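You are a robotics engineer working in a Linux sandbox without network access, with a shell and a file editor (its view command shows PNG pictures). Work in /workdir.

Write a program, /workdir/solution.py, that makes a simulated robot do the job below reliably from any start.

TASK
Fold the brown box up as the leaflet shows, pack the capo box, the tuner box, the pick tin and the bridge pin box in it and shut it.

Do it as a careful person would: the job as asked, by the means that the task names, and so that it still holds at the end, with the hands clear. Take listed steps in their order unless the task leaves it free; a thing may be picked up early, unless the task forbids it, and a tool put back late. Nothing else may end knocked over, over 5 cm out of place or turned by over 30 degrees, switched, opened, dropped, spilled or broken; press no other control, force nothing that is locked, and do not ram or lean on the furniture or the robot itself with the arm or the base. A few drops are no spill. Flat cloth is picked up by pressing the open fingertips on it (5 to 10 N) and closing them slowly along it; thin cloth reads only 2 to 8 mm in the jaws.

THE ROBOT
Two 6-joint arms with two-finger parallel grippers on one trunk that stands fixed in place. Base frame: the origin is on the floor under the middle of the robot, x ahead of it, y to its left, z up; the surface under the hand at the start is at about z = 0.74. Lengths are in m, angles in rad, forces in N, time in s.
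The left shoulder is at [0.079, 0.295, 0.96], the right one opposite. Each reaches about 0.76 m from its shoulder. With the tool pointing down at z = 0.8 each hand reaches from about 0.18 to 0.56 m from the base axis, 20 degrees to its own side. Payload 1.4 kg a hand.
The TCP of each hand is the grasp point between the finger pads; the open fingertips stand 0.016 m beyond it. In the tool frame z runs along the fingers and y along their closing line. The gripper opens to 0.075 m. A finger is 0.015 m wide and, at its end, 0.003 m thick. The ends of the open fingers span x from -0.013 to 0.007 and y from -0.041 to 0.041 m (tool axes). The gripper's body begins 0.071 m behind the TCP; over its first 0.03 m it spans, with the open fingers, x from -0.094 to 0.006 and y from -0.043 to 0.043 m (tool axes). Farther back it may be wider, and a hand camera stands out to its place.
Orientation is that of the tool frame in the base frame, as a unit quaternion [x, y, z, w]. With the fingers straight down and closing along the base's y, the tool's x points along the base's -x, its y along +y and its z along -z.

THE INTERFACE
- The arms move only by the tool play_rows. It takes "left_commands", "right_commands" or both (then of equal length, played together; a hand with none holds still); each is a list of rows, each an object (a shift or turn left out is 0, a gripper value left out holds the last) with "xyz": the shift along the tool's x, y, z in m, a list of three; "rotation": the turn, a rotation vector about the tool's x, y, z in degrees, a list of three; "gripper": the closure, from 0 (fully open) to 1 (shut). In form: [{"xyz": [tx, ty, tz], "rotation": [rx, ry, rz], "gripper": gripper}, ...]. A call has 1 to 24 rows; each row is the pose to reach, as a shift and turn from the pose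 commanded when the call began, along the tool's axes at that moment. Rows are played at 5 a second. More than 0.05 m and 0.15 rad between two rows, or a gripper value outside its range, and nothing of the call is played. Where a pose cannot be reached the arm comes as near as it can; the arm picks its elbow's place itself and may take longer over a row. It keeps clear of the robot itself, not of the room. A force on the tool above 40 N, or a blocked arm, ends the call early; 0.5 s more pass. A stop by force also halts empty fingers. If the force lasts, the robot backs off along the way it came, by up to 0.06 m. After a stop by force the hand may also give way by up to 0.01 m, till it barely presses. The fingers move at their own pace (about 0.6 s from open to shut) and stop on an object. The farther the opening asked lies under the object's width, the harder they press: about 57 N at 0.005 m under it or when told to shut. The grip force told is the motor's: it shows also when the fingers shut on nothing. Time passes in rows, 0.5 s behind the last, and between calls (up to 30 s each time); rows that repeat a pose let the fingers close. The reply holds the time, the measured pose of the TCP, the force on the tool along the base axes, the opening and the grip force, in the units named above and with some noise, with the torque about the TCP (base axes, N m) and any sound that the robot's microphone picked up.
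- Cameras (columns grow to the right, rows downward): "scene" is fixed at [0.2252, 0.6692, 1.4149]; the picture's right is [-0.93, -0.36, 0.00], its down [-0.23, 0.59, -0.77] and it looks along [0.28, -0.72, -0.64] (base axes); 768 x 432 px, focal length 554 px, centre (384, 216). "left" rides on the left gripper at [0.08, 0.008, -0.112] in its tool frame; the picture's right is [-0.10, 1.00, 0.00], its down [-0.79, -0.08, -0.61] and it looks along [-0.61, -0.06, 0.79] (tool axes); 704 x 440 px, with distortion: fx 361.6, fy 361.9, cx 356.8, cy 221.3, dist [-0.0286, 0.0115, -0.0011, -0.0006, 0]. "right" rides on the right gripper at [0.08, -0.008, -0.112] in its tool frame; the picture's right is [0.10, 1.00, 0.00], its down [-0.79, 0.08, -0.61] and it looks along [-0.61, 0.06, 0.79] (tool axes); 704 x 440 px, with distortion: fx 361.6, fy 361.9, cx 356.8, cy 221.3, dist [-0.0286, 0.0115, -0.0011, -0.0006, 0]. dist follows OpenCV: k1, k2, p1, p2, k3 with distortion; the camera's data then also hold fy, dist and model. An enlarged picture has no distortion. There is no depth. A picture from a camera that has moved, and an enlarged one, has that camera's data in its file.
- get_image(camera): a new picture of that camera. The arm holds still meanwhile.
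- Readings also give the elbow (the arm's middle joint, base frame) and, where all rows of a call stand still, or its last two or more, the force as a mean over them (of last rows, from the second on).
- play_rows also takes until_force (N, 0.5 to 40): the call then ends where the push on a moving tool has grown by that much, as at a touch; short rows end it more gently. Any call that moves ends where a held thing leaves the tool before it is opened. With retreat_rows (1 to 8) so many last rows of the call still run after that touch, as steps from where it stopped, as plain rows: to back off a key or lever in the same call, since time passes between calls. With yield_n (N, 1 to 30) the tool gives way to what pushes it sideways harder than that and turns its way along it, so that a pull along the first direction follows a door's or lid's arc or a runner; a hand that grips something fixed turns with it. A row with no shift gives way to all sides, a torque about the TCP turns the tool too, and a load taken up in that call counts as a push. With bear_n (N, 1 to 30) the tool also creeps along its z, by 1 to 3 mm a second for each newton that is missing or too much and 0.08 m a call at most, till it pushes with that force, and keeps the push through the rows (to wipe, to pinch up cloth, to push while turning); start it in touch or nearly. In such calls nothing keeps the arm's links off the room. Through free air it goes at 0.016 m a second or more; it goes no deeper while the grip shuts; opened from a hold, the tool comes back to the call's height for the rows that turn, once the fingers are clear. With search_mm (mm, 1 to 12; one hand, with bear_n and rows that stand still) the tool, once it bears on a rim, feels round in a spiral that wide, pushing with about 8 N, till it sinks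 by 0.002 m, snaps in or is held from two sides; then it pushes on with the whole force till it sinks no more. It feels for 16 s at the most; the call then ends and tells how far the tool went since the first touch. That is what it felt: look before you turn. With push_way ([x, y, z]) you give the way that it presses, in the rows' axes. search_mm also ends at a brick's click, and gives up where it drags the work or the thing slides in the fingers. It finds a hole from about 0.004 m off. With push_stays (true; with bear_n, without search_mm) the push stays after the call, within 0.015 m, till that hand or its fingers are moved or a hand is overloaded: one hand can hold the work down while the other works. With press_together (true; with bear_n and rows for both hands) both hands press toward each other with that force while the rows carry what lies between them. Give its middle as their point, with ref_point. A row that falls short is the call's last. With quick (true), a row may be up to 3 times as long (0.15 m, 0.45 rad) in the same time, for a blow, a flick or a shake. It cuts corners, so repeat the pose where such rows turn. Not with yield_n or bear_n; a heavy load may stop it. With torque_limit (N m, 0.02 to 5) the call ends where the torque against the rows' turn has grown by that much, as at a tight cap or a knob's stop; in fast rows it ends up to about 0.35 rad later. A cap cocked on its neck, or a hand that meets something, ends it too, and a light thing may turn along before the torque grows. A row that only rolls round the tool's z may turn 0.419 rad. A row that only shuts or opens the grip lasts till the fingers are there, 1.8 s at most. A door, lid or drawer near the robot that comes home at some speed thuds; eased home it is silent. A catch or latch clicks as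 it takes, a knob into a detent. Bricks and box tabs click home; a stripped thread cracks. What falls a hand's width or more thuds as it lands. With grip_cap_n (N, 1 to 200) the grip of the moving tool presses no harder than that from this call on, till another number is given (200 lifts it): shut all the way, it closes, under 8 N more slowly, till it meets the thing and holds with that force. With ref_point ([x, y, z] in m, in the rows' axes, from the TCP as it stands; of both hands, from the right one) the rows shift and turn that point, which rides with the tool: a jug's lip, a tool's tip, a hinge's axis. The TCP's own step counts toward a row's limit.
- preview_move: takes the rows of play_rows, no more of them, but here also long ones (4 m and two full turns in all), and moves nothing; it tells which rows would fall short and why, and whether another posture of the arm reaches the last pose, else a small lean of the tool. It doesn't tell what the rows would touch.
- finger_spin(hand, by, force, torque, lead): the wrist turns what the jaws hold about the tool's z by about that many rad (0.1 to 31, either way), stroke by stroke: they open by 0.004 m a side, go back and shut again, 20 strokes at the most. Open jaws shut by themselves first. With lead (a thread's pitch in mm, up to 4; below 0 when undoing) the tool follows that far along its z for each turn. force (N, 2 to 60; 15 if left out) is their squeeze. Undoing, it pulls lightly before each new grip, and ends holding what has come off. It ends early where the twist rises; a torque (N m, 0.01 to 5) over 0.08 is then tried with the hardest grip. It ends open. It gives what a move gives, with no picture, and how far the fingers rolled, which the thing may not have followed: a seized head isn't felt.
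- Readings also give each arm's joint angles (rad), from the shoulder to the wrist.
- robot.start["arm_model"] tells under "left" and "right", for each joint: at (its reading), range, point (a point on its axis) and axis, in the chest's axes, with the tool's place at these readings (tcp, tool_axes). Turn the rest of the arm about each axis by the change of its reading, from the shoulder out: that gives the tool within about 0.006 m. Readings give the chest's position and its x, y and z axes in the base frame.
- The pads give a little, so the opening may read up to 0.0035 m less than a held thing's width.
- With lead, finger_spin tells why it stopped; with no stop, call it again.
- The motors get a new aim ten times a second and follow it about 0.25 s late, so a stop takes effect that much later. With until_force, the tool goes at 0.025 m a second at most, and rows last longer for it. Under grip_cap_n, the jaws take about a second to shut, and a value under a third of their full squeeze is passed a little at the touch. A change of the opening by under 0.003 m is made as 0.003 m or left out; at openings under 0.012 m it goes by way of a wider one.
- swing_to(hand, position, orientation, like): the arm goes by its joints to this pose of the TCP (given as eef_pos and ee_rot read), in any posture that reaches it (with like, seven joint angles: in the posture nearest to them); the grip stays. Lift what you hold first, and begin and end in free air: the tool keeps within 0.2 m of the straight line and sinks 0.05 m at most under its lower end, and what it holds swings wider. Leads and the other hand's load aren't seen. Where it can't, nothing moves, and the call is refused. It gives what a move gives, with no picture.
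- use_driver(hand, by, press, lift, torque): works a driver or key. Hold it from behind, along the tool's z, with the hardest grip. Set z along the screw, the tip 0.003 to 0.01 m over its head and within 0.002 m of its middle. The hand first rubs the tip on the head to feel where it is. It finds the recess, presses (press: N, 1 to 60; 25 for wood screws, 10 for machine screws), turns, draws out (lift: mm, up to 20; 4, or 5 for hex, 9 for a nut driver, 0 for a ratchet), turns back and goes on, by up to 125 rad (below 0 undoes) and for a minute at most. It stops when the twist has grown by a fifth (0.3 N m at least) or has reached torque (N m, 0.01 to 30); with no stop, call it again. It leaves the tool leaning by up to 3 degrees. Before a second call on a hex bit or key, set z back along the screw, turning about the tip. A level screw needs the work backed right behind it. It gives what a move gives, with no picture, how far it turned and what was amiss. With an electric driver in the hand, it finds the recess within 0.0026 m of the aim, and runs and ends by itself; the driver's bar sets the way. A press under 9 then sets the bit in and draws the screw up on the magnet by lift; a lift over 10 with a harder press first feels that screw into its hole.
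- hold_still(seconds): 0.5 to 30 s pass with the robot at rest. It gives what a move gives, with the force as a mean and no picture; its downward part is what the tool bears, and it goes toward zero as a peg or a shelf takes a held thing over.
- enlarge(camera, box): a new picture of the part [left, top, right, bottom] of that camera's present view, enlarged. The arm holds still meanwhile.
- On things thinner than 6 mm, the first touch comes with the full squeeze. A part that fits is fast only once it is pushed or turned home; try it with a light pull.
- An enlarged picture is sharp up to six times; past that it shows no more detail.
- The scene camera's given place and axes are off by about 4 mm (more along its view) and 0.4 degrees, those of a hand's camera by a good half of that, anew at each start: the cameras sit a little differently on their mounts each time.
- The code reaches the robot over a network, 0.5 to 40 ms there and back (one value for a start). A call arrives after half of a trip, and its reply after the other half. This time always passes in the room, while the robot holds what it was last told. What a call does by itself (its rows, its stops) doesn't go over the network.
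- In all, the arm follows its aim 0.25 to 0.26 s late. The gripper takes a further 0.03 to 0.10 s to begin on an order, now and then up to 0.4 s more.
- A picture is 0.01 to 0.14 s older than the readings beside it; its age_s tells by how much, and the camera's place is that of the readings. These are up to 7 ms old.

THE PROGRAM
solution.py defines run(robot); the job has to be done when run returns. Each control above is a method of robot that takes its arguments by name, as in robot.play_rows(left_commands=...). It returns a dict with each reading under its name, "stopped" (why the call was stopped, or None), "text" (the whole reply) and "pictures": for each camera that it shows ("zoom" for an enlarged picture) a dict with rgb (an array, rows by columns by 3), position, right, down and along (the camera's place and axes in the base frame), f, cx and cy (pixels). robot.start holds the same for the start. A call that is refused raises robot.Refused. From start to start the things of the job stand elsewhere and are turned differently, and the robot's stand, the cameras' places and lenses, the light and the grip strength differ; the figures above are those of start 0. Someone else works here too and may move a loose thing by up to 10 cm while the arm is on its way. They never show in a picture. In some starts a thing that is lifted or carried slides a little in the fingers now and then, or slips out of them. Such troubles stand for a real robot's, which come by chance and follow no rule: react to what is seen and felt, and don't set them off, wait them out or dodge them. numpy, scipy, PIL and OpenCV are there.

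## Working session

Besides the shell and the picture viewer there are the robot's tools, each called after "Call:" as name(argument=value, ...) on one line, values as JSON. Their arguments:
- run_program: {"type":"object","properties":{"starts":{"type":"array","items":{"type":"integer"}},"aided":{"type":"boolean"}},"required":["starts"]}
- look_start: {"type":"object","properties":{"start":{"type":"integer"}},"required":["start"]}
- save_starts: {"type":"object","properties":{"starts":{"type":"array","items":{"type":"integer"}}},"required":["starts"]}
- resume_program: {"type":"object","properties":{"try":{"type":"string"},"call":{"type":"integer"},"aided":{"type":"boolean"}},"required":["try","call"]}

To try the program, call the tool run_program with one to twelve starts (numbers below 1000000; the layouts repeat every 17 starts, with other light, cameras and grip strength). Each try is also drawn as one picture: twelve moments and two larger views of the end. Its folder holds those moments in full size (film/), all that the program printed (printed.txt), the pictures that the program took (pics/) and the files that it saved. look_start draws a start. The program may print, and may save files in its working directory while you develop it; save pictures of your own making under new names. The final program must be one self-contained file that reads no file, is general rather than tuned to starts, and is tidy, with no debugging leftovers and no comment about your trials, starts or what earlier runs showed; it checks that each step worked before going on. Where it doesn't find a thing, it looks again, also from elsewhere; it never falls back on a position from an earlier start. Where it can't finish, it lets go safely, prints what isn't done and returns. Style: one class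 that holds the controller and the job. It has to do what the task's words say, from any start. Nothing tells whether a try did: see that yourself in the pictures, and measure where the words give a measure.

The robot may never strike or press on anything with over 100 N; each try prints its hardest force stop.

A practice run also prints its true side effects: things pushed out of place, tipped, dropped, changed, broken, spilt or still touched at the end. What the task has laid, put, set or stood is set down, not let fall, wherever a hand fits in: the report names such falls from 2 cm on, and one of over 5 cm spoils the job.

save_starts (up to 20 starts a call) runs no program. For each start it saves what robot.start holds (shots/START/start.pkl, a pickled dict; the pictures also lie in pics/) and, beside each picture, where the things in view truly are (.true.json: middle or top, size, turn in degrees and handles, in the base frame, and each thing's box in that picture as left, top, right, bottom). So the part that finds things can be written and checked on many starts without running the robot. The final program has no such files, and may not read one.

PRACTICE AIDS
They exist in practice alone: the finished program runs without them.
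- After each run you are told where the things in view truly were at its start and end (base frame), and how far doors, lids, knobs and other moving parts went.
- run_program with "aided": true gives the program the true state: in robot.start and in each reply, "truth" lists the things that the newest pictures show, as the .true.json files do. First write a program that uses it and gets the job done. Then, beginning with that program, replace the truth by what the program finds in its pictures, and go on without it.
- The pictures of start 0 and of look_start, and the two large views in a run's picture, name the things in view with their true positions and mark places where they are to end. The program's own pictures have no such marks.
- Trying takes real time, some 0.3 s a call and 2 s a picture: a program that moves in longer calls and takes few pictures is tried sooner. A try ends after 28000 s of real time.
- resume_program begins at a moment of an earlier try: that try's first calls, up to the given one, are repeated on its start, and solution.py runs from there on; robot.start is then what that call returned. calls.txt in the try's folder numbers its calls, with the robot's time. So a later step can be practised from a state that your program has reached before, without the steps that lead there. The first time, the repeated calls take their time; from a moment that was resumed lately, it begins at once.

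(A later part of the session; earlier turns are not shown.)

View /workdir/tmp/m.png

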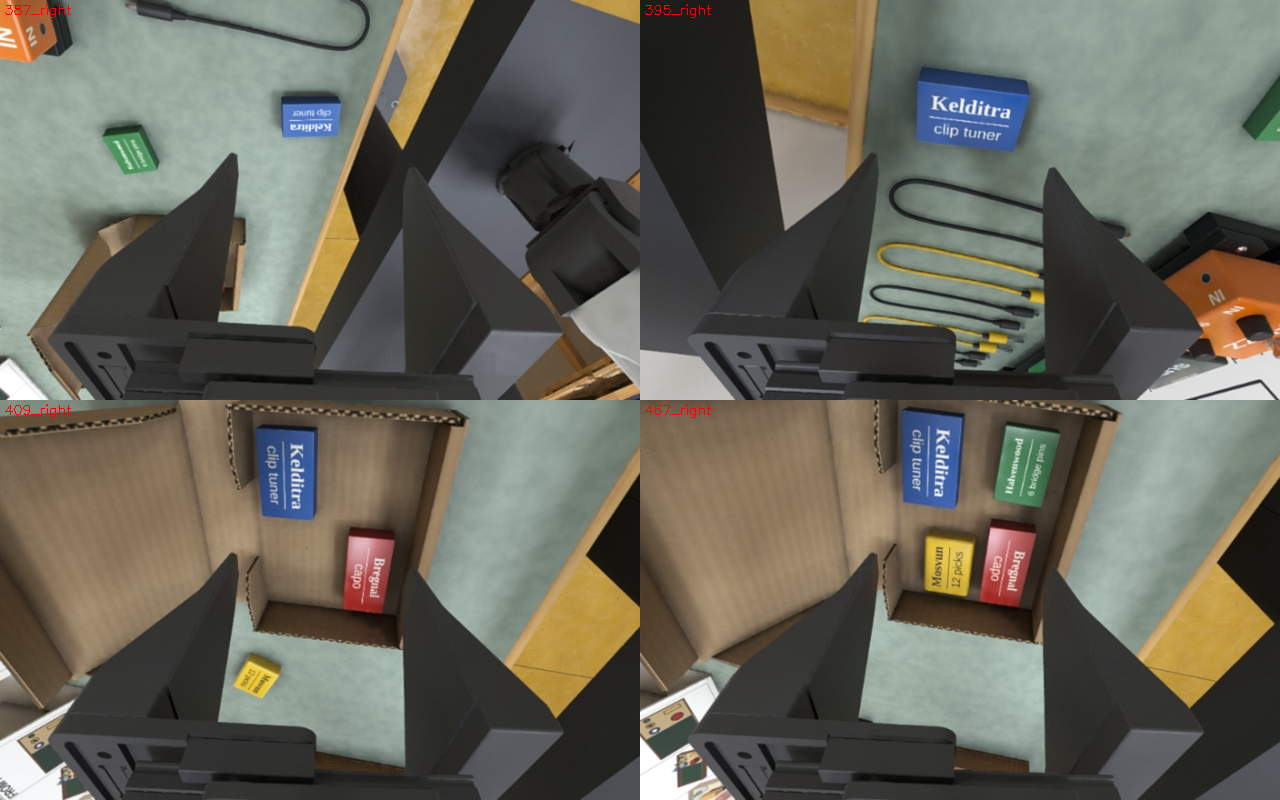

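Call:
run_program(starts=[42,43,44,47,66,67,62,63], aided=true)

```text
start 42: the program ran to its end; ended at 732 s after 461 calls; force stops 0; side effects: none; picture: runs/130_start42/film.png
truly, at the start (base frame, m): brown box middle [0.301, 0.048, 0.741], turned -100.0 degrees; capo box middle [0.296, 0.251, 0.749], turned 150.0 degrees; brown box inside top [0.302, 0.048, 0.743], turned -100.0 degrees; tuner box middle [0.324, -0.208, 0.749], turned -77.0 degrees; pick tin middle [0.354, 0.35, 0.748], turned 167.0 degrees; bridge pin box middle [0.409, -0.165, 0.748], turned 94.0 degrees; brown box right side middle [0.281, -0.059, 0.741], turned to 0.0 degrees (shut 90.0, open 0.0); brown box right front ear middle [0.189, -0.042, 0.741], turned to -0.0 degrees (shut 90.0, open 0.0); brown box right back ear middle [0.371, -0.075, 0.741], turned to 0.0 degrees (shut 90.0, open 0.0); brown box front wall middle [0.21, 0.065, 0.741], turned to -0.0 degrees (shut 90.0, open 0.0); brown box wall top middle [0.185, 0.069, 0.741], turned to -0.0 degrees (shut 90.0, open 0.0); brown box back wall middle [0.391, 0.032, 0.741], turned to -0.0 degrees (shut 90.0, open 0.0); brown box inner wall middle [0.16, 0.074, 0.741], turned to -0.0 degrees (shut 90.0, open 0.0); brown box left side middle [0.32, 0.156, 0.741], turned to 0.0 degrees (shut 90.0, open 0.0); brown box left front ear middle [0.227, 0.173, 0.741], turned to -0.0 degrees (shut 90.0, open 0.0); brown box right lid wing middle [0.461, -0.081, 0.741], turned to 0.0 degrees (shut 90.0, open 0.0)
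truly, at the end (base frame, m): brown box middle [0.381, 0.028, 0.741], turned -91.0 degrees; brown box left lid wing middle [0.387, 0.11, 0.77], turned to 89.7 degrees (shut 90.0, open 0.0); brown box left side middle [0.383, 0.115, 0.764], turned to 89.3 degrees (shut 90.0, open 0.0); brown box right lid wing middle [0.383, -0.055, 0.77], turned to 88.4 degrees (shut 90.0, open 0.0); brown box right side middle [0.379, -0.059, 0.764], turned to 89.1 degrees (shut 90.0, open 0.0); brown box left front ear middle [0.316, 0.088, 0.764], turned to 89.6 degrees (shut 90.0, open 0.0); brown box right front ear middle [0.313, -0.029, 0.764], turned to 89.6 degrees (shut 90.0, open 0.0); brown box wall top middle [0.315, 0.029, 0.787], turned to 83.2 degrees (shut 90.0, open 0.0); brown box lid middle [0.388, 0.028, 0.787], turned to 92.3 degrees (shut 90.0, open 0.0); brown box lid flap middle [0.323, 0.029, 0.77], turned to 87.2 degrees (shut 90.0, open 0.0); brown box inner wall middle [0.318, 0.029, 0.765], turned to 95.8 degrees (shut 90.0, open 0.0); brown box front wall middle [0.311, 0.03, 0.764], turned to 89.4 degrees (shut 90.0, open 0.0); brown box back wall middle [0.451, 0.026, 0.764], turned to 87.1 degrees (shut 90.0, open 0.0); power plug middle [0.36, -0.291, 0.746], turned -90.0 degrees; power plug middle [0.36, -0.333, 0.746], turned -90.0 degrees; power lead middle [0.253, -0.312, 0.743]
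truly, parts that move: brown box right side turns from 90 (shut) to 0 (open) degrees: 0 at the start, 0 to 159.7 on the way, 89.1 at the end; brown box right front ear turns from 90 (shut) to 0 (open) degrees: -0 at the start, -74.9 to 162.9 on the way, 89.6 at the end; brown box right back ear turns from 90 (shut) to 0 (open) degrees: 0 at the start, -70.7 to 170 on the way, 89.3 at the end; brown box front wall turns from 90 (shut) to 0 (open) degrees: -0 at the start, -3.2 to 90.7 on the way, 89.4 at the end; brown box wall top turns from 90 (shut) to 0 (open) degrees: -0 at the start, -0.9 to 84.9 on the way, 83.2 at the end; brown box back wall turns from 90 (shut) to 0 (open) degrees: -0 at the start, -0.5 to 90.6 on the way, 87.1 at the end; brown box inner wall turns from 90 (shut) to 0 (open) degrees: -0 at the start, -1.3 to 130.3 on the way, 95.8 at the end; brown box left side turns from 90 (shut) to 0 (open) degrees: 0 at the start, 0 to 160.1 on the way, 89.3 at the end
Trouble with packing the tuner box: the tuner box is not in the right hand
The box is folded, packed and shut.
end c461 t=732 box 381 28 z741 yaw -1 tilt 0 Lwing=90 Lside=89 Rwing=88 Rside=89 Lfear=90 Rfear=90 top=83 lid=92 Lbear=89 tuck=87 inner=96 front=89 back=87
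TRIES {'drawing the blank out': 2, 'packing the tuner box': 2} troubles ('packing the tuner box',)

start 43: the program ran to its end; ended at 660 s after 410 calls; force stops 0; side effects: none; picture: runs/130_start43/film.png
truly, at the start (base frame, m): brown box middle [0.429, -0.022, 0.741], turned -71.0 degrees; capo box middle [0.341, 0.178, 0.749], turned 91.0 degrees; brown box inside top [0.43, -0.021, 0.743], turned -71.0 degrees; tuner box middle [0.573, -0.189, 0.749], turned -138.0 degrees; pick tin middle [0.458, 0.199, 0.748], turned 88.0 degrees; bridge pin box middle [0.299, -0.22, 0.748], turned -154.0 degrees; brown box left front ear middle [0.304, 0.051, 0.741], turned to -0.0 degrees (shut 90.0, open 0.0); brown box right front ear middle [0.375, -0.156, 0.741], turned to -0.0 degrees (shut 90.0, open 0.0); brown box left side middle [0.394, 0.081, 0.741], turned to 0.0 degrees (shut 90.0, open 0.0); brown box inner wall middle [0.293, -0.068, 0.741], turned to 0.0 degrees (shut 90.0, open 0.0); brown box wall top middle [0.317, -0.06, 0.741], turned to -0.0 degrees (shut 90.0, open 0.0); brown box right side middle [0.464, -0.125, 0.741], turned to 0.0 degrees (shut 90.0, open 0.0); brown box front wall middle [0.342, -0.052, 0.741], turned to -0.0 degrees (shut 90.0, open 0.0); power lead middle [0.352, -0.362, 0.743]; brown box left back ear middle [0.48, 0.111, 0.741], turned to 0.0 degrees (shut 90.0, open 0.0); power plug middle [0.46, -0.341, 0.746], turned -90.0 degrees
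truly, at the end (base frame, m): brown box middle [0.388, -0.019, 0.741], turned -89.0 degrees; brown box right lid wing middle [0.394, -0.101, 0.77], turned to 88.1 degrees (shut 90.0, open 0.0); brown box right side middle [0.39, -0.106, 0.764], turned to 89.1 degrees (shut 90.0, open 0.0); brown box left lid wing middle [0.391, 0.064, 0.77], turned to 87.5 degrees (shut 90.0, open 0.0); brown box left side middle [0.387, 0.068, 0.764], turned to 89.1 degrees (shut 90.0, open 0.0); brown box right front ear middle [0.323, -0.078, 0.764], turned to 89.6 degrees (shut 90.0, open 0.0); brown box left front ear middle [0.321, 0.039, 0.764], turned to 89.6 degrees (shut 90.0, open 0.0); brown box wall top middle [0.322, -0.02, 0.787], turned to 83.7 degrees (shut 90.0, open 0.0); brown box lid middle [0.395, -0.019, 0.787], turned to 92.7 degrees (shut 90.0, open 0.0); brown box lid flap middle [0.33, -0.02, 0.769], turned to 86.8 degrees (shut 90.0, open 0.0); brown box inner wall middle [0.326, -0.02, 0.765], turned to 95.3 degrees (shut 90.0, open 0.0); brown box front wall middle [0.319, -0.02, 0.764], turned to 89.4 degrees (shut 90.0, open 0.0); brown box back wall middle [0.458, -0.018, 0.764], turned to 87.1 degrees (shut 90.0, open 0.0); power lead middle [0.352, -0.362, 0.743]; power plug middle [0.46, -0.341, 0.746], turned -90.0 degrees; patch lead middle [0.352, -0.45, 0.743]
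truly, parts that move: brown box left front ear turns from 90 (shut) to 0 (open) degrees: -0 at the start, -77.3 to 162.4 on the way, 89.6 at the end; brown box right front ear turns from 90 (shut) to 0 (open) degrees: -0 at the start, -65.1 to 159.8 on the way, 89.6 at the end; brown box left side turns from 90 (shut) to 0 (open) degrees: 0 at the start, 0 to 160.5 on the way, 89.1 at the end; brown box inner wall turns from 90 (shut) to 0 (open) degrees: 0 at the start, -1.6 to 127.2 on the way, 95.3 at the end; brown box wall top turns from 90 (shut) to 0 (open) degrees: -0 at the start, -1.4 to 85.2 on the way, 83.7 at the end; brown box right side turns from 90 (shut) to 0 (open) degrees: 0 at the start, 0 to 157.8 on the way, 89.1 at the end; brown box front wall turns from 90 (shut) to 0 (open) degrees: -0 at the start, -5.1 to 90.7 on the way, 89.4 at the end; brown box left back ear turns from 90 (shut) to 0 (open) degrees: 0 at the start, -77.2 to 167.1 on the way, 89.3 at the end
The box is folded, packed and shut.
end c410 t=660 box 388 -19 z741 yaw 1 tilt 0 Rwing=88 Rside=89 Lwing=88 Lside=89 Rfear=90 Lfear=90 top=84 lid=93 Rbear=89 Lbear=89 tuck=87
TRIES {} troubles ()

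start 44: the program ran to its end; ended at 406 s after 223 calls; force stops 0; side effects: none; picture: runs/130_start44/film.png
truly, at the start (base frame, m): brown box middle [0.343, -0.073, 0.741], turned -74.0 degrees; capo box middle [0.481, 0.219, 0.749], turned 140.0 degrees; brown box inside top [0.344, -0.073, 0.743], turned -74.0 degrees; tuner box middle [0.532, -0.276, 0.749], turned -126.0 degrees; pick tin middle [0.328, 0.165, 0.748], turned 83.0 degrees; bridge pin box middle [0.356, -0.279, 0.748], turned 49.0 degrees; brown box left side middle [0.313, 0.032, 0.741], turned to 0.0 degrees (shut 90.0, open 0.0); brown box left front ear middle [0.222, 0.006, 0.741], turned to -0.0 degrees (shut 90.0, open 0.0); brown box left back ear middle [0.401, 0.056, 0.741], turned to 0.0 degrees (shut 90.0, open 0.0); brown box front wall middle [0.255, -0.098, 0.741], turned to -0.0 degrees (shut 90.0, open 0.0); brown box wall top middle [0.23, -0.106, 0.741], turned to -0.0 degrees (shut 90.0, open 0.0); brown box right front ear middle [0.282, -0.204, 0.741], turned to -0.0 degrees (shut 90.0, open 0.0); brown box right side middle [0.373, -0.178, 0.741], turned to 0.0 degrees (shut 90.0, open 0.0); brown box inner wall middle [0.205, -0.113, 0.741], turned to 0.0 degrees (shut 90.0, open 0.0); brown box back wall middle [0.431, -0.048, 0.741], turned to -0.0 degrees (shut 90.0, open 0.0); brown box left lid wing middle [0.49, 0.071, 0.741], turned to 0.0 degrees (shut 90.0, open 0.0)
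truly, at the end (base frame, m): brown box middle [0.386, -0.036, 0.741], turned -87.0 degrees; capo box middle [0.481, 0.219, 0.749], turned 140.0 degrees; brown box inside top [0.388, -0.036, 0.743], turned -87.0 degrees; tuner box middle [0.532, -0.276, 0.749], turned -126.0 degrees; pick tin middle [0.328, 0.165, 0.748], turned 83.0 degrees; bridge pin box middle [0.356, -0.279, 0.748], turned 49.0 degrees; brown box right side middle [0.391, -0.122, 0.764], turned to 90.8 degrees (shut 90.0, open 0.0); brown box left side middle [0.381, 0.049, 0.764], turned to 91.8 degrees (shut 90.0, open 0.0); brown box right front ear middle [0.32, -0.098, 0.764], turned to 82.9 degrees (shut 90.0, open 0.0); brown box left front ear middle [0.313, 0.017, 0.763], turned to 82.0 degrees (shut 90.0, open 0.0); brown box left back ear middle [0.449, 0.028, 0.763], turned to 87.7 degrees (shut 90.0, open 0.0); brown box right back ear middle [0.458, -0.093, 0.764], turned to 85.0 degrees (shut 90.0, open 0.0); brown box front wall middle [0.294, -0.042, 0.742], turned to 0.0 degrees (shut 90.0, open 0.0); brown box wall top middle [0.269, -0.043, 0.742], turned to 0.3 degrees (shut 90.0, open 0.0); brown box inner wall middle [0.243, -0.045, 0.742], turned to 0.0 degrees (shut 90.0, open 0.0); power plug middle [0.36, -0.391, 0.746], turned -90.0 degrees
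truly, parts that move: brown box left side turns from 90 (shut) to 0 (open) degrees: 0 at the start, 0 to 159.5 on the way, 91.8 at the end; brown box left front ear turns from 90 (shut) to 0 (open) degrees: -0 at the start, -73.9 to 160 on the way, 82 at the end; brown box left back ear turns from 90 (shut) to 0 (open) degrees: 0 at the start, -73.4 to 170.8 on the way, 87.7 at the end; brown box front wall turns from 90 (shut) to 0 (open) degrees: -0 at the start, -0 to 0.7 on the way, 0 at the end; brown box wall top turns from 90 (shut) to 0 (open) degrees: -0 at the start, -0 to 0.3 on the way, 0.3 at the end; brown box right front ear turns from 90 (shut) to 0 (open) degrees: -0 at the start, -68.9 to 161.6 on the way, 82.9 at the end; brown box right side turns from 90 (shut) to 0 (open) degrees: 0 at the start, 0 to 158.7 on the way, 90.8 at the end; brown box inner wall turns from 90 (shut) to 0 (open) degrees: 0 at the start, 0 to 0 on the way, 0 at the end
Trouble with creasing the ends: a pose was out of reach
Trouble with creasing the ends: a pose was out of reach
Trouble with creasing the ends: a pose was out of reach
Trouble with creasing the ends: a pose was out of reach
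Trouble with creasing the ends: a pose was out of reach
Trouble with creasing the ends: a pose was out of reach
Trouble with creasing the ends: a pose was out of reach
Trouble with creasing the ends: a pose was out of reach
Gave up: creasing the ends failed again and again. Not done: creasing the ends, the front wall, the tabs, placing the tray, the lid, the left wing, the right wing, the tuck, squaring the front wall, placing the open box, packing the capo box, packing the tuner box, packing the pick tin, packing the bridge pin box, shutting the lid
end c223 t=406 box 386 -36 z741 yaw 3 tilt 0 Rside=91 Lside=92 Rfear=83 Lfear=82 Lbear=88 Rbear=85
TRIES {'drawing the blank out': 2, 'creasing the ends': 8} troubles ('creasing the ends', 'creasing the ends', 'creasing the ends', 'creasing the ends', 'creasing the ends', 'creasing the ends', 'creasing the ends', 'creasing the ends')

start 47: the program ran to its end; ended at 783 s after 475 calls; force stops 0; side effects: none; picture: runs/130_start47/film.png
truly, at the start (base frame, m): brown box middle [0.42, -0.018, 0.741], turned -93.0 degrees; capo box middle [0.454, 0.197, 0.749], turned -116.0 degrees; brown box inside top [0.422, -0.018, 0.743], turned -93.0 degrees; tuner box middle [0.366, -0.22, 0.749], turned -70.0 degrees; pick tin middle [0.272, 0.278, 0.748], turned -90.0 degrees; bridge pin box middle [0.573, -0.241, 0.748], turned 158.0 degrees; brown box right front ear middle [0.32, -0.121, 0.741], turned to -0.0 degrees (shut 90.0, open 0.0); brown box left front ear middle [0.332, 0.097, 0.741], turned to -0.0 degrees (shut 90.0, open 0.0); brown box inner wall middle [0.277, -0.009, 0.741], turned to 0.0 degrees (shut 90.0, open 0.0); brown box right side middle [0.414, -0.127, 0.741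], turned to 0.0 degrees (shut 90.0, open 0.0); brown box wall top middle [0.303, -0.011, 0.741], turned to -0.0 degrees (shut 90.0, open 0.0); brown box front wall middle [0.329, -0.012, 0.741], turned to -0.0 degrees (shut 90.0, open 0.0); brown box left side middle [0.427, 0.091, 0.741], turned to 0.0 degrees (shut 90.0, open 0.0); power lead middle [0.302, -0.362, 0.743]; power plug middle [0.41, -0.341, 0.746], turned -90.0 degrees; brown box right back ear middle [0.505, -0.132, 0.741], turned to 0.0 degrees (shut 90.0, open 0.0)
truly, at the end (base frame, m): brown box middle [0.384, -0.031, 0.741], turned -90.0 degrees; capo box middle [0.354, 0.006, 0.752], turned 90.0 degrees; brown box right lid wing middle [0.387, -0.114, 0.771], turned to 88.2 degrees (shut 90.0, open 0.0); brown box left lid wing middle [0.388, 0.051, 0.771], turned to 88.9 degrees (shut 90.0, open 0.0); brown box right side middle [0.383, -0.118, 0.764], turned to 89.3 degrees (shut 90.0, open 0.0); brown box left side middle [0.384, 0.055, 0.764], turned to 89.0 degrees (shut 90.0, open 0.0); brown box right front ear middle [0.317, -0.089, 0.764], turned to 89.6 degrees (shut 90.0, open 0.0); brown box left front ear middle [0.318, 0.027, 0.765], turned to 89.6 degrees (shut 90.0, open 0.0); brown box wall top middle [0.317, -0.031, 0.787], turned to 83.4 degrees (shut 90.0, open 0.0); brown box lid middle [0.391, -0.031, 0.788], turned to 91.6 degrees (shut 90.0, open 0.0); brown box lid flap middle [0.326, -0.031, 0.771], turned to 87.7 degrees (shut 90.0, open 0.0); brown box inner wall middle [0.321, -0.031, 0.765], turned to 95.6 degrees (shut 90.0, open 0.0); brown box front wall middle [0.314, -0.031, 0.764], turned to 89.4 degrees (shut 90.0, open 0.0); brown box back wall middle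 [0.454, -0.032, 0.764], turned to 87.0 degrees (shut 90.0, open 0.0); power plug middle [0.41, -0.341, 0.746], turned -90.0 degrees; power lead middle [0.302, -0.362, 0.743]
truly, parts that move: brown box right front ear turns from 90 (shut) to 0 (open) degrees: -0 at the start, -77.7 to 160.8 on the way, 89.6 at the end; brown box left front ear turns from 90 (shut) to 0 (open) degrees: -0 at the start, -77 to 163.1 on the way, 89.6 at the end; brown box inner wall turns from 90 (shut) to 0 (open) degrees: 0 at the start, -1.1 to 129.2 on the way, 95.6 at the end; brown box right side turns from 90 (shut) to 0 (open) degrees: 0 at the start, 0 to 160.6 on the way, 89.3 at the end; brown box wall top turns from 90 (shut) to 0 (open) degrees: -0 at the start, -1 to 85 on the way, 83.4 at the end; brown box front wall turns from 90 (shut) to 0 (open) degrees: -0 at the start, -5 to 90.7 on the way, 89.4 at the end; brown box left side turns from 90 (shut) to 0 (open) degrees: 0 at the start, 0 to 160.4 on the way, 89 at the end; brown box right back ear turns from 90 (shut) to 0 (open) degrees: 0 at the start, -77.6 to 169.4 on the way, 89.3 at the end
Trouble with the calibration: a pose was out of reach
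The box is folded, packed and shut.
end c475 t=783 box 384 -31 z741 yaw 0 tilt 0 Rwing=88 Lwing=89 Rside=89 Lside=89 Rfear=90 Lfear=90 top=83 lid=92 Rbear=89 Lbear=89 tuck=88
TRIES {} troubles ('the calibration',)

start 66: the program ran to its end; ended at 684 s after 425 calls; force stops 0; side effects: none; picture: runs/130_start66/film.png
truly, at the start (base frame, m): brown box middle [0.355, -0.131, 0.741], turned -77.0 degrees; capo box middle [0.262, 0.133, 0.749], turned -15.0 degrees; brown box inside top [0.357, -0.131, 0.743], turned -77.0 degrees; tuner box middle [0.512, -0.297, 0.749], turned -10.0 degrees; pick tin middle [0.43, 0.118, 0.748], turned -121.0 degrees; bridge pin box middle [0.431, -0.319, 0.748], turned -94.0 degrees; brown box left side middle [0.33, -0.025, 0.741], turned to 0.0 degrees (shut 90.0, open 0.0); brown box left front ear middle [0.238, -0.047, 0.741], turned to -0.0 degrees (shut 90.0, open 0.0); brown box right front ear middle [0.289, -0.259, 0.741], turned to -0.0 degrees (shut 90.0, open 0.0); brown box right side middle [0.38, -0.238, 0.741], turned to 0.0 degrees (shut 90.0, open 0.0); brown box left back ear middle [0.419, -0.004, 0.741], turned to 0.0 degrees (shut 90.0, open 0.0); brown box front wall middle [0.266, -0.153, 0.741], turned to -0.0 degrees (shut 90.0, open 0.0); power plug middle [0.41, -0.441, 0.746], turned -90.0 degrees; brown box wall top middle [0.241, -0.159, 0.741], turned to -0.0 degrees (shut 90.0, open 0.0); power lead middle [0.302, -0.462, 0.743]; brown box inner wall middle [0.216, -0.165, 0.741], turned to 0.0 degrees (shut 90.0, open 0.0)
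truly, at the end (base frame, m): brown box middle [0.391, -0.031, 0.741], turned -91.0 degrees; brown box right lid wing middle [0.394, -0.113, 0.771], turned to 91.4 degrees (shut 90.0, open 0.0); brown box right side middle [0.389, -0.118, 0.764], turned to 89.2 degrees (shut 90.0, open 0.0); brown box left lid wing middle [0.396, 0.051, 0.771], turned to 87.9 degrees (shut 90.0, open 0.0); brown box left side middle [0.392, 0.056, 0.764], turned to 89.0 degrees (shut 90.0, open 0.0); brown box right front ear middle [0.324, -0.089, 0.764], turned to 89.6 degrees (shut 90.0, open 0.0); brown box left front ear middle [0.325, 0.028, 0.764], turned to 89.6 degrees (shut 90.0, open 0.0); brown box wall top middle [0.324, -0.03, 0.787], turned to 83.7 degrees (shut 90.0, open 0.0); brown box lid middle [0.398, -0.031, 0.788], turned to 91.9 degrees (shut 90.0, open 0.0); brown box lid flap middle [0.333, -0.031, 0.771], turned to 87.5 degrees (shut 90.0, open 0.0); brown box inner wall middle [0.328, -0.03, 0.765], turned to 95.4 degrees (shut 90.0, open 0.0); brown box front wall middle [0.321, -0.03, 0.764], turned to 89.4 degrees (shut 90.0, open 0.0); brown box back wall middle [0.461, -0.032, 0.764], turned to 87.1 degrees (shut 90.0, open 0.0); care case middle [0.337, 0.417, 0.756], turned -90.0 degrees; power plug middle [0.41, -0.441, 0.746], turned -90.0 degrees; power lead middle [0.302, -0.462, 0.743]
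truly, parts that move: brown box left side turns from 90 (shut) to 0 (open) degrees: 0 at the start, 0 to 160.5 on the way, 89 at the end; brown box left front ear turns from 90 (shut) to 0 (open) degrees: -0 at the start, -77.3 to 159.9 on the way, 89.6 at the end; brown box right front ear turns from 90 (shut) to 0 (open) degrees: -0 at the start, -75.3 to 158.6 on the way, 89.6 at the end; brown box right side turns from 90 (shut) to 0 (open) degrees: 0 at the start, 0 to 160 on the way, 89.2 at the end; brown box left back ear turns from 90 (shut) to 0 (open) degrees: 0 at the start, -75.3 to 168.9 on the way, 89.3 at the end; brown box front wall turns from 90 (shut) to 0 (open) degrees: -0 at the start, -3.9 to 90.7 on the way, 89.4 at the end; brown box wall top turns from 90 (shut) to 0 (open) degrees: -0 at the start, -1 to 85.3 on the way, 83.7 at the end; brown box inner wall turns from 90 (shut) to 0 (open) degrees: 0 at the start, -1.1 to 127.4 on the way, 95.4 at the end
The box is folded, packed and shut.
end c425 t=684 box 391 -31 z741 yaw -1 tilt 0 Rwing=91 Rside=89 Lwing=88 Lside=89 Rfear=90 Lfear=90 top=84 lid=92 Rbear=89 tuck=88 Lbear=89
TRIES {} troubles ()

start 67: the program ran to its end; ended at 717 s after 425 calls; force stops 0; side effects: none; picture: runs/130_start67/film.png
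truly, at the start (base frame, m): brown box middle [0.365, -0.007, 0.741], turned -110.0 degrees; capo box middle [0.275, 0.288, 0.749], turned -57.0 degrees; brown box inside top [0.367, -0.007, 0.743], turned -110.0 degrees; tuner box middle [0.254, -0.183, 0.749], turned 90.0 degrees; pick tin middle [0.292, 0.203, 0.748], turned -23.0 degrees; bridge pin box middle [0.359, -0.271, 0.748], turned 155.0 degrees; brown box left front ear middle [0.314, 0.128, 0.741], turned to -0.0 degrees (shut 90.0, open 0.0); brown box left side middle [0.403, 0.096, 0.741], turned to 0.0 degrees (shut 90.0, open 0.0); brown box right side middle [0.328, -0.109, 0.741], turned to 0.0 degrees (shut 90.0, open 0.0); brown box right front ear middle [0.239, -0.077, 0.741], turned to -0.0 degrees (shut 90.0, open 0.0); brown box right back ear middle [0.414, -0.14, 0.741], turned to 0.0 degrees (shut 90.0, open 0.0); brown box front wall middle [0.279, 0.025, 0.741], turned to -0.0 degrees (shut 90.0, open 0.0); brown box wall top middle [0.255, 0.034, 0.741], turned to -0.0 degrees (shut 90.0, open 0.0); fret brush middle [0.442, 0.367, 0.76], turned -6.0 degrees; brown box left back ear middle [0.488, 0.064, 0.741], turned to 0.0 degrees (shut 90.0, open 0.0); brown box inner wall middle [0.231, 0.042, 0.741], turned to 0.0 degrees (shut 90.0, open 0.0)
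truly, at the end (base frame, m): brown box middle [0.384, 0.015, 0.741], turned -89.0 degrees; brown box left lid wing middle [0.387, 0.098, 0.769], turned to 87.6 degrees (shut 90.0, open 0.0); brown box left side middle [0.383, 0.102, 0.764], turned to 89.7 degrees (shut 90.0, open 0.0); brown box right lid wing middle [0.39, -0.067, 0.769], turned to 90.6 degrees (shut 90.0, open 0.0); brown box right side middle [0.385, -0.072, 0.764], turned to 89.4 degrees (shut 90.0, open 0.0); brown box left front ear middle [0.317, 0.072, 0.764], turned to 89.6 degrees (shut 90.0, open 0.0); brown box right front ear middle [0.319, -0.044, 0.764], turned to 89.6 degrees (shut 90.0, open 0.0); brown box wall top middle [0.318, 0.014, 0.787], turned to 83.7 degrees (shut 90.0, open 0.0); brown box lid middle [0.391, 0.015, 0.786], turned to 93.0 degrees (shut 90.0, open 0.0); brown box lid flap middle [0.326, 0.014, 0.768], turned to 86.5 degrees (shut 90.0, open 0.0); brown box inner wall middle [0.322, 0.014, 0.765], turned to 95.3 degrees (shut 90.0, open 0.0); brown box front wall middle [0.315, 0.014, 0.764], turned to 89.4 degrees (shut 90.0, open 0.0); brown box back wall middle [0.454, 0.016, 0.764], turned to 87.2 degrees (shut 90.0, open 0.0); power plug middle [0.36, -0.341, 0.746], turned -90.0 degrees; fret brush middle [0.442, 0.367, 0.76], turned -6.0 degrees; graphite bottle middle [0.512, 0.347, 0.769], turned -90.0 degrees
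truly, parts that move: brown box left front ear turns from 90 (shut) to 0 (open) degrees: -0 at the start, -78.8 to 163.9 on the way, 89.6 at the end; brown box left side turns from 90 (shut) to 0 (open) degrees: 0 at the start, 0 to 160.9 on the way, 89.7 at the end; brown box right side turns from 90 (shut) to 0 (open) degrees: 0 at the start, 0 to 160 on the way, 89.4 at the end; brown box right front ear turns from 90 (shut) to 0 (open) degrees: -0 at the start, -75.6 to 162 on the way, 89.6 at the end; brown box right back ear turns from 90 (shut) to 0 (open) degrees: 0 at the start, -75.6 to 169.5 on the way, 89.3 at the end; brown box front wall turns from 90 (shut) to 0 (open) degrees: -0 at the start, -3.5 to 90.7 on the way, 89.4 at the end; brown box wall top turns from 90 (shut) to 0 (open) degrees: -0 at the start, -0.9 to 85.6 on the way, 83.7 at the end; brown box left back ear turns from 90 (shut) to 0 (open) degrees: 0 at the start, -78.8 to 167.1 on the way, 89.4 at the end
The box is folded, packed and shut.
end c425 t=717 box 384 15 z741 yaw 1 tilt 0 Lwing=88 Lside=90 Rwing=91 Rside=89 Lfear=90 Rfear=90 top=84 lid=93 Lbear=89 Rbear=89
TRIES {'the tuck': 2} troubles ()

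start 62: the program ran to its end; ended at 694 s after 420 calls; force stops 0; side effects: none; picture: runs/130_start62/film.png
truly, at the start (base frame, m): brown box middle [0.366, -0.052, 0.741], turned -80.0 degrees; capo box middle [0.281, 0.149, 0.749], turned 98.0 degrees; brown box inside top [0.367, -0.051, 0.743], turned -80.0 degrees; tuner box middle [0.563, -0.176, 0.749], turned 177.0 degrees; pick tin middle [0.574, 0.168, 0.748], turned 11.0 degrees; bridge pin box middle [0.342, -0.324, 0.748], turned 126.0 degrees; brown box left front ear middle [0.254, 0.039, 0.741], turned to -0.0 degrees (shut 90.0, open 0.0); brown box right side middle [0.385, -0.159, 0.741], turned to 0.0 degrees (shut 90.0, open 0.0); brown box right front ear middle [0.292, -0.175, 0.741], turned to -0.0 degrees (shut 90.0, open 0.0); brown box left side middle [0.347, 0.056, 0.741], turned to 0.0 degrees (shut 90.0, open 0.0); brown box front wall middle [0.275, -0.067, 0.741], turned to -0.0 degrees (shut 90.0, open 0.0); brown box wall top middle [0.25, -0.072, 0.741], turned to -0.0 degrees (shut 90.0, open 0.0); brown box right back ear middle [0.474, -0.143, 0.741], turned to 0.0 degrees (shut 90.0, open 0.0); brown box inner wall middle [0.225, -0.076, 0.741], turned to 0.0 degrees (shut 90.0, open 0.0); brown box left back ear middle [0.437, 0.071, 0.741], turned to 0.0 degrees (shut 90.0, open 0.0); power plug middle [0.36, -0.391, 0.746], turned -90.0 degrees
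truly, at the end (base frame, m): brown box middle [0.382, -0.026, 0.741], turned -92.0 degrees; capo box middle [0.355, 0.013, 0.752], turned 88.0 degrees; brown box right lid wing middle [0.384, -0.108, 0.771], turned to 90.7 degrees (shut 90.0, open 0.0); brown box right side middle [0.379, -0.113, 0.764], turned to 89.3 degrees (shut 90.0, open 0.0); brown box left lid wing middle [0.389, 0.056, 0.771], turned to 88.1 degrees (shut 90.0, open 0.0); brown box left side middle [0.385, 0.061, 0.764], turned to 89.0 degrees (shut 90.0, open 0.0); brown box right front ear middle [0.314, -0.082, 0.764], turned to 89.6 degrees (shut 90.0, open 0.0); brown box left front ear middle [0.318, 0.034, 0.764], turned to 89.6 degrees (shut 90.0, open 0.0); brown box wall top middle [0.316, -0.024, 0.787], turned to 83.8 degrees (shut 90.0, open 0.0); brown box lid middle [0.389, -0.027, 0.788], turned to 91.8 degrees (shut 90.0, open 0.0); brown box lid flap middle [0.325, -0.024, 0.771], turned to 87.5 degrees (shut 90.0, open 0.0); brown box inner wall middle [0.32, -0.024, 0.765], turned to 95.2 degrees (shut 90.0, open 0.0); brown box front wall middle [0.313, -0.024, 0.764], turned to 89.4 degrees (shut 90.0, open 0.0); brown box back wall middle [0.452, -0.029, 0.764], turned to 87.1 degrees (shut 90.0, open 0.0); fret brush middle [0.442, 0.317, 0.76], turned -6.0 degrees; power plug middle [0.36, -0.391, 0.746], turned -90.0 degrees
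truly, parts that move: brown box left front ear turns from 90 (shut) to 0 (open) degrees: -0 at the start, -77.4 to 165 on the way, 89.6 at the end; brown box right side turns from 90 (shut) to 0 (open) degrees: 0 at the start, 0 to 160.1 on the way, 89.3 at the end; brown box right front ear turns from 90 (shut) to 0 (open) degrees: -0 at the start, -75.7 to 160.8 on the way, 89.6 at the end; brown box left side turns from 90 (shut) to 0 (open) degrees: 0 at the start, 0 to 160.5 on the way, 89 at the end; brown box front wall turns from 90 (shut) to 0 (open) degrees: -0 at the start, -3.5 to 90.7 on the way, 89.4 at the end; brown box wall top turns from 90 (shut) to 0 (open) degrees: -0 at the start, -1.2 to 85.7 on the way, 83.8 at the end; brown box right back ear turns from 90 (shut) to 0 (open) degrees: 0 at the start, -75.6 to 164.8 on the way, 89.3 at the end; brown box inner wall turns from 90 (shut) to 0 (open) degrees: 0 at the start, -1.5 to 132 on the way, 95.2 at the end
The box is folded, packed and shut.
end c420 t=694 box 382 -26 z741 yaw -2 tilt 0 Rwing=91 Rside=89 Lwing=88 Lside=89 Rfear=90 Lfear=90 top=84 lid=92 Rbear=89 tuck=88 Lbear=89
TRIES {} troubles ()

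start 63: the program ran to its end; ended at 778 s after 557 calls; force stops 0; side effects: none; picture: runs/130_start63/film.png
truly, at the start (base frame, m): brown box middle [0.356, -0.105, 0.741], turned -104.0 degrees; capo box middle [0.281, 0.127, 0.749], turned 48.0 degrees; brown box inside top [0.357, -0.106, 0.743], turned -104.0 degrees; tuner box middle [0.546, -0.325, 0.749], turned -154.0 degrees; pick tin middle [0.37, 0.141, 0.748], turned 20.0 degrees; bridge pin box middle [0.361, -0.372, 0.748], turned -145.0 degrees; brown box left front ear middle [0.292, 0.024, 0.741], turned to -0.0 degrees (shut 90.0, open 0.0); brown box left side middle [0.383, 0.0, 0.741], turned to 0.0 degrees (shut 90.0, open 0.0); brown box wall top middle [0.242, -0.076, 0.741], turned to -0.0 degrees (shut 90.0, open 0.0); brown box front wall middle [0.267, -0.082, 0.741], turned to -0.0 degrees (shut 90.0, open 0.0); brown box inner wall middle [0.217, -0.07, 0.741], turned to 0.0 degrees (shut 90.0, open 0.0); brown box right side middle [0.328, -0.211, 0.741], turned to 0.0 degrees (shut 90.0, open 0.0); brown box right back ear middle [0.417, -0.234, 0.741], turned to 0.0 degrees (shut 90.0, open 0.0); brown box right front ear middle [0.237, -0.187, 0.741], turned to -0.0 degrees (shut 90.0, open 0.0); brown box left back ear middle [0.471, -0.023, 0.741], turned to 0.0 degrees (shut 90.0, open 0.0); brown box back wall middle [0.445, -0.128, 0.741], turned to -0.0 degrees (shut 90.0, open 0.0)
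truly, at the end (base frame, m): brown box middle [0.383, -0.046, 0.741], turned -93.0 degrees; brown box right lid wing middle [0.383, -0.128, 0.77], turned to 90.4 degrees (shut 90.0, open 0.0); brown box right side middle [0.379, -0.132, 0.764], turned to 89.4 degrees (shut 90.0, open 0.0); brown box left lid wing middle [0.392, 0.036, 0.77], turned to 91.2 degrees (shut 90.0, open 0.0); brown box left side middle [0.388, 0.041, 0.764], turned to 89.1 degrees (shut 90.0, open 0.0); brown box right front ear middle [0.314, -0.1, 0.764], turned to 89.6 degrees (shut 90.0, open 0.0); brown box left front ear middle [0.321, 0.016, 0.764], turned to 89.6 degrees (shut 90.0, open 0.0); brown box wall top middle [0.317, -0.042, 0.787], turned to 83.9 degrees (shut 90.0, open 0.0); brown box lid middle [0.391, -0.046, 0.787], turned to 92.6 degrees (shut 90.0, open 0.0); brown box lid flap middle [0.326, -0.042, 0.769], turned to 86.8 degrees (shut 90.0, open 0.0); brown box inner wall middle [0.321, -0.042, 0.765], turned to 95.2 degrees (shut 90.0, open 0.0); brown box front wall middle [0.314, -0.042, 0.764], turned to 89.4 degrees (shut 90.0, open 0.0); brown box back wall middle [0.454, -0.049, 0.764], turned to 87.2 degrees (shut 90.0, open 0.0); fret brush middle [0.492, 0.267, 0.76], turned -6.0 degrees; power plug middle [0.41, -0.441, 0.746], turned -90.0 degrees; wax pot middle [0.487, 0.357, 0.765], turned -90.0 degrees
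truly, parts that move: brown box left front ear turns from 90 (shut) to 0 (open) degrees: -0 at the start, -77.9 to 162.4 on the way, 89.6 at the end; brown box left side turns from 90 (shut) to 0 (open) degrees: 0 at the start, 0 to 160.6 on the way, 89.1 at the end; brown box wall top turns from 90 (shut) to 0 (open) degrees: -0 at the start, -0.9 to 85.8 on the way, 83.9 at the end; brown box front wall turns from 90 (shut) to 0 (open) degrees: -0 at the start, -5.5 to 90.7 on the way, 89.4 at the end; brown box inner wall turns from 90 (shut) to 0 (open) degrees: 0 at the start, -1.1 to 127.8 on the way, 95.2 at the end; brown box right side turns from 90 (shut) to 0 (open) degrees: 0 at the start, 0 to 160.5 on the way, 89.4 at the end; brown box right back ear turns from 90 (shut) to 0 (open) degrees: 0 at the start, -77.5 to 166.6 on the way, 89.3 at the end; brown box right front ear turns from 90 (shut) to 0 (open) degrees: -0 at the start, -77.5 to 160.8 on the way, 89.6 at the end
Trouble with packing the capo box: the capo box is not in the left hand
The box is folded, packed and shut.
end c557 t=778 box 383 -46 z741 yaw -3 tilt 0 Rwing=90 Rside=89 Lwing=91 Lside=89 Rfear=90 Lfear=90 top=84 lid=93 Rbear=89 tuck=87
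TRIES {'packing the capo box': 4} troubles ('packing the capo box',)
```

```bash
cd /workdir; head -32 runs/130_start44/log.txt | cut -c1-260; echo; head -8 runs/130_start47/log.txt | cut -c1-300; echo;  sed -n '/== packing/,/== packing the tuner/p' runs/130_start63/log.txt | cut -c1-200; sed -n '/== packing the tuner/,/== packing the pick/p' runs/130_start42/log.txt | cut -c1-200; grep -A3 "== the tuck" runs/130_start67/log.txt | cut -c1-200
```

```text
== the calibration 
calibrated t=77 cpu 9.4 box [337.9 -71.   16.5]
   left [-0.7 -1.5  1.1  5.   0.5  1.4] [ 0.3 -0.8  4.1] [0.29 0.24 0.37] [16.4 -3.  -6.2]
   right [-0.1 -1.7  1.   3.6 -1.2 -3.4] [-1.3  0.5  1.4] [ 0.12  0.11 -0.06] [15.6  3.2 -5.3]
  look[46] t=80 box 337 -70 17 off -6 3 1 
== drawing the blank out +20
  look[53] t=93 box 347 -71 18 off -6 3 1 
== drawing the blank out +10
  look[60] t=105 box 351 -70 19 off -6 4 1 
== the right side -1
  look[83] t=159 box 348 -66 19 off -7 3 1 Lside=10 Rside=93(90) Rfear=-36 Rbear=-35
== the left side +1
  look[96] t=189 box 348 -66 19 off -7 3 1 Lside=88(85) Rside=93(90) Lfear=-39 Rfear=-35 Lbear=-38 Rbear=-35
== placing the box -1
  look[105] t=202 box 379 -34 4 off -7 2 0 Lside=88(85) Rside=91(88)
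== the left ears +1
  look[118] t=233 box 379 -34 4 off -7 2 1 Lside=96(92) Rside=92(88) Lfear=80 Rfear=-35 Lbear=85(88) Rbear=-36
== the right ears -1
  look[131] t=265 box 380 -33 4 off -6 3 1 Lside=97(92) Rside=96(91) Lfear=80 Rfear=84 Lbear=85(88) Rbear=85
== creasing the ends -1
   >> call 135 t=268.9 left hand out of reach, approached as far as the arm can: row 12 (row 12: the arm would meet the robot's body; short by 0.01 m and 0.07 rad)
Trouble with creasing the ends: a pose was out of reach
   >> call 137 t=271.3 left hand out of reach, approached as far as the arm can: row 5 (row 5: the arm would meet the robot's body; short by 0.003 m and 0.0 rad)
   >> call 140 t=277.1 left hand out of reach, approached as far as the arm can: row 1 (row 1: the arm would meet the robot's body; short by 0.004 m and 0.035 rad)
  look[142] t=281 box 379 -34 4 off -7 2 1 Lside=97(92) Rside=96(91)
== creasing the ends -1
   >> call 146 t=285.4 left hand out of reach, approached as far as the arm can: row 12 (row 12: the arm would meet the robot's body; short by 0.009 m and 0.052 rad)
Trouble with creasing the ends: a pose was out of reach
   >> call 148 t=287.6 left hand out of reach, approached as far as the arm can: row 4 (row 4: the arm would meet the robot's body; short by 0.021 m and 0.017 rad)
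   >> call 151 t=293.4 left hand out of reach, approached as far as the arm can: row 1 (row 1: the arm would meet the robot's body; short by 0.003 m and 0.017 rad)
  look[153] t=298 box 380 -33 4 off -6 3 1 front=-3(0) Lside=97(92) Rside=96(91)
== creasing the ends -1

== the calibration 
   >> call 46 t=77.9 left hand out of reach, approached as far as the arm can: row 1 (row 1: the arm would meet the other arm; short by 0.005 m and 0.017 rad)
Trouble with the calibration: a pose was out of reach
== the calibration 
calibrated t=165 cpu 9.2 box [415.9 -14.8  -2.7]
   left [-1.1 -1.7  1.   2.3 -1.8 -4.2] [-0.   0.   4.4] [-0.15 -0.03  0.21] [ 7.  -3.2 -5. ]
   right [ 0.1 -1.7  1.   0.9 -0.2 -1.3] [-0.6  0.8  4.3] [0.05 0.24 0.01] [ 6.2  3.2 -3.8]
  look[99] t=168 box 414 -15 -3 off -6 3 0 

== packing the capo box 
   found left [272. 134.  50.] (72, 36, 18) true [281. 127. 749.  48.   0.]
   previews 1
   plan width 36 tool z [ 0.09  0.   -1.  ] slot [-26.  32. -90.] z 3
Trouble with packing the capo box: the capo box is not in the left hand
  look[312] t=551 box 383 -31 -1 off -6 9 1 top=65(84) tuck=34(51)
== packing the capo box 
   found left [238.  74.  47.] (72, 36, 18) true [246.  69. 749.  46.   0.]
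   previews 34
  look[364] t=573 box 383 -31 -1 off -6 9 1 top=65(84) tuck=32(51)
== packing the capo box 
   found left [226. 140.  41.] (72, 36, 18) true [236. 134. 749.  39.   0.]
   previews 36
  look[415] t=591 box 383 -31 -1 off -6 9 1 top=65(84) tuck=32(51)
== packing the capo box 
   found left [285. 145.  41.] (72, 36, 18) true [294. 138. 749.  40.   0.]
   previews 1
   plan width 36 tool z [ 0.  0. -1.] slot [-26.  32. -90.] z 3
   inspect capo box [-28.  33.  89.] True true [-28.  35.  12.  89.   0.]
  look[442] t=629 box 381 -31 -0 off -6 9 2 top=63(84) tuck=31(51)
== packing the tuner box 
== packing the pick tin 
   found left [360. 151.  20.] (55, 40, 16) true [370. 141. 748.  20.   0.]
   previews 1
   plan width 40 tool z [ 0.26  0.   -0.97] slot [ 23.  41. -90.] z 3
   inspect capo box [-27.  34.  89.] True true [-28.  35.  12.  89.   0.]
   inspect tuner box [ 23. -36.  90.] True true [ 21. -34.  12.  91.   0.]
   inspect pick tin [23. 40. 90.] True true [21. 42. 11. 90.  0.]
  look[500] t=707 box 382 -30 -0 off -5 10 2 top=61(84) tuck=32(51)
== packing the bridge pin box 
   found right [ 361. -365.   35.] (50, 36, 16) true [ 361. -372.  748. -145.    0.]
   previews 1
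   plan width 36 tool z [ 0.  0. -1.] slot [-26. -43.  90.] z 3
   inspect capo box [-28.  36.  89.] True true [-28.  35.  12.  89.   0.]
   inspect tuner box [ 23. -33.  91.] True true [ 22. -34.  12.  91.   0.]
   inspect pick tin [22. 42. 90.] True true [21. 42. 11. 90.  0.]
   inspect bridge pin box [-28. -44.  90.] True true [-28. -45.  11.  90.   0.]
  look[525] t=738 box 382 -31 -1 off -5 9 1 top=61(84) tuck=33(51)
== shutting the lid +1
  look[554] t=778 box 378 -37 -2 off -5 9 1 top=61(84) back=89 lid=91(93) tuck=88 Lwing=93 Rwing=94(90)
The box is folded, packed and shut.
end c557 t=778 box 383 -46 z741 yaw -3 tilt 0 Rwing=90 Rside=89 Lwing=91 Lside=89 Rfear=90 Lfear=90 top=84 lid=93 Rbear=89 tuck=87
TRIES {'packing the capo box': 4} troubles ('packing the capo box',)
== packing the tuner box 
   found right [ 323. -202.  103.] (62, 40, 18) true [ 324. -208.  749.  -77.    0.]
   previews 1
   plan width 40 tool z [ 0.34  0.   -0.94] slot [ 23. -37.  90.] z 3
Trouble with packing the tuner box: the tuner box is not in the right hand
  look[346] t=592 box 382 31 0 off -2 6 0 top=103(84)
== packing the tuner box 
   found right [ 281. -157.  103.] (62, 40, 18) true [ 284. -162.  749.  -78.    0.]
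   previews 1
   plan width 40 tool z [ 0.34  0.   -0.94] slot [ 23. -37.  90.] z 3
   inspect capo box [-27.  38.  90.] True true [-28.  34.  12.  90.   0.]
   inspect tuner box [ 22. -38.  91.] True true [ 20. -43.  12.  89.   0.]
  look[373] t=624 box 383 31 0 off -1 6 0 top=104(84)
== packing the pick tin 
== the tuck -1
  look[256] t=484 box 398 8 2 off -4 2 1 back=45 lid=40 tuck=-3(52)
== the tuck -1
  look[268] t=507 box 403 8 3 off -3 1 -0 back=39 lid=37 tuck=40(56)
== squaring the front wall +1
  look[280] t=528 box 402 8 3 off -5 1 -0 top=66(84) tuck=41(56)
```

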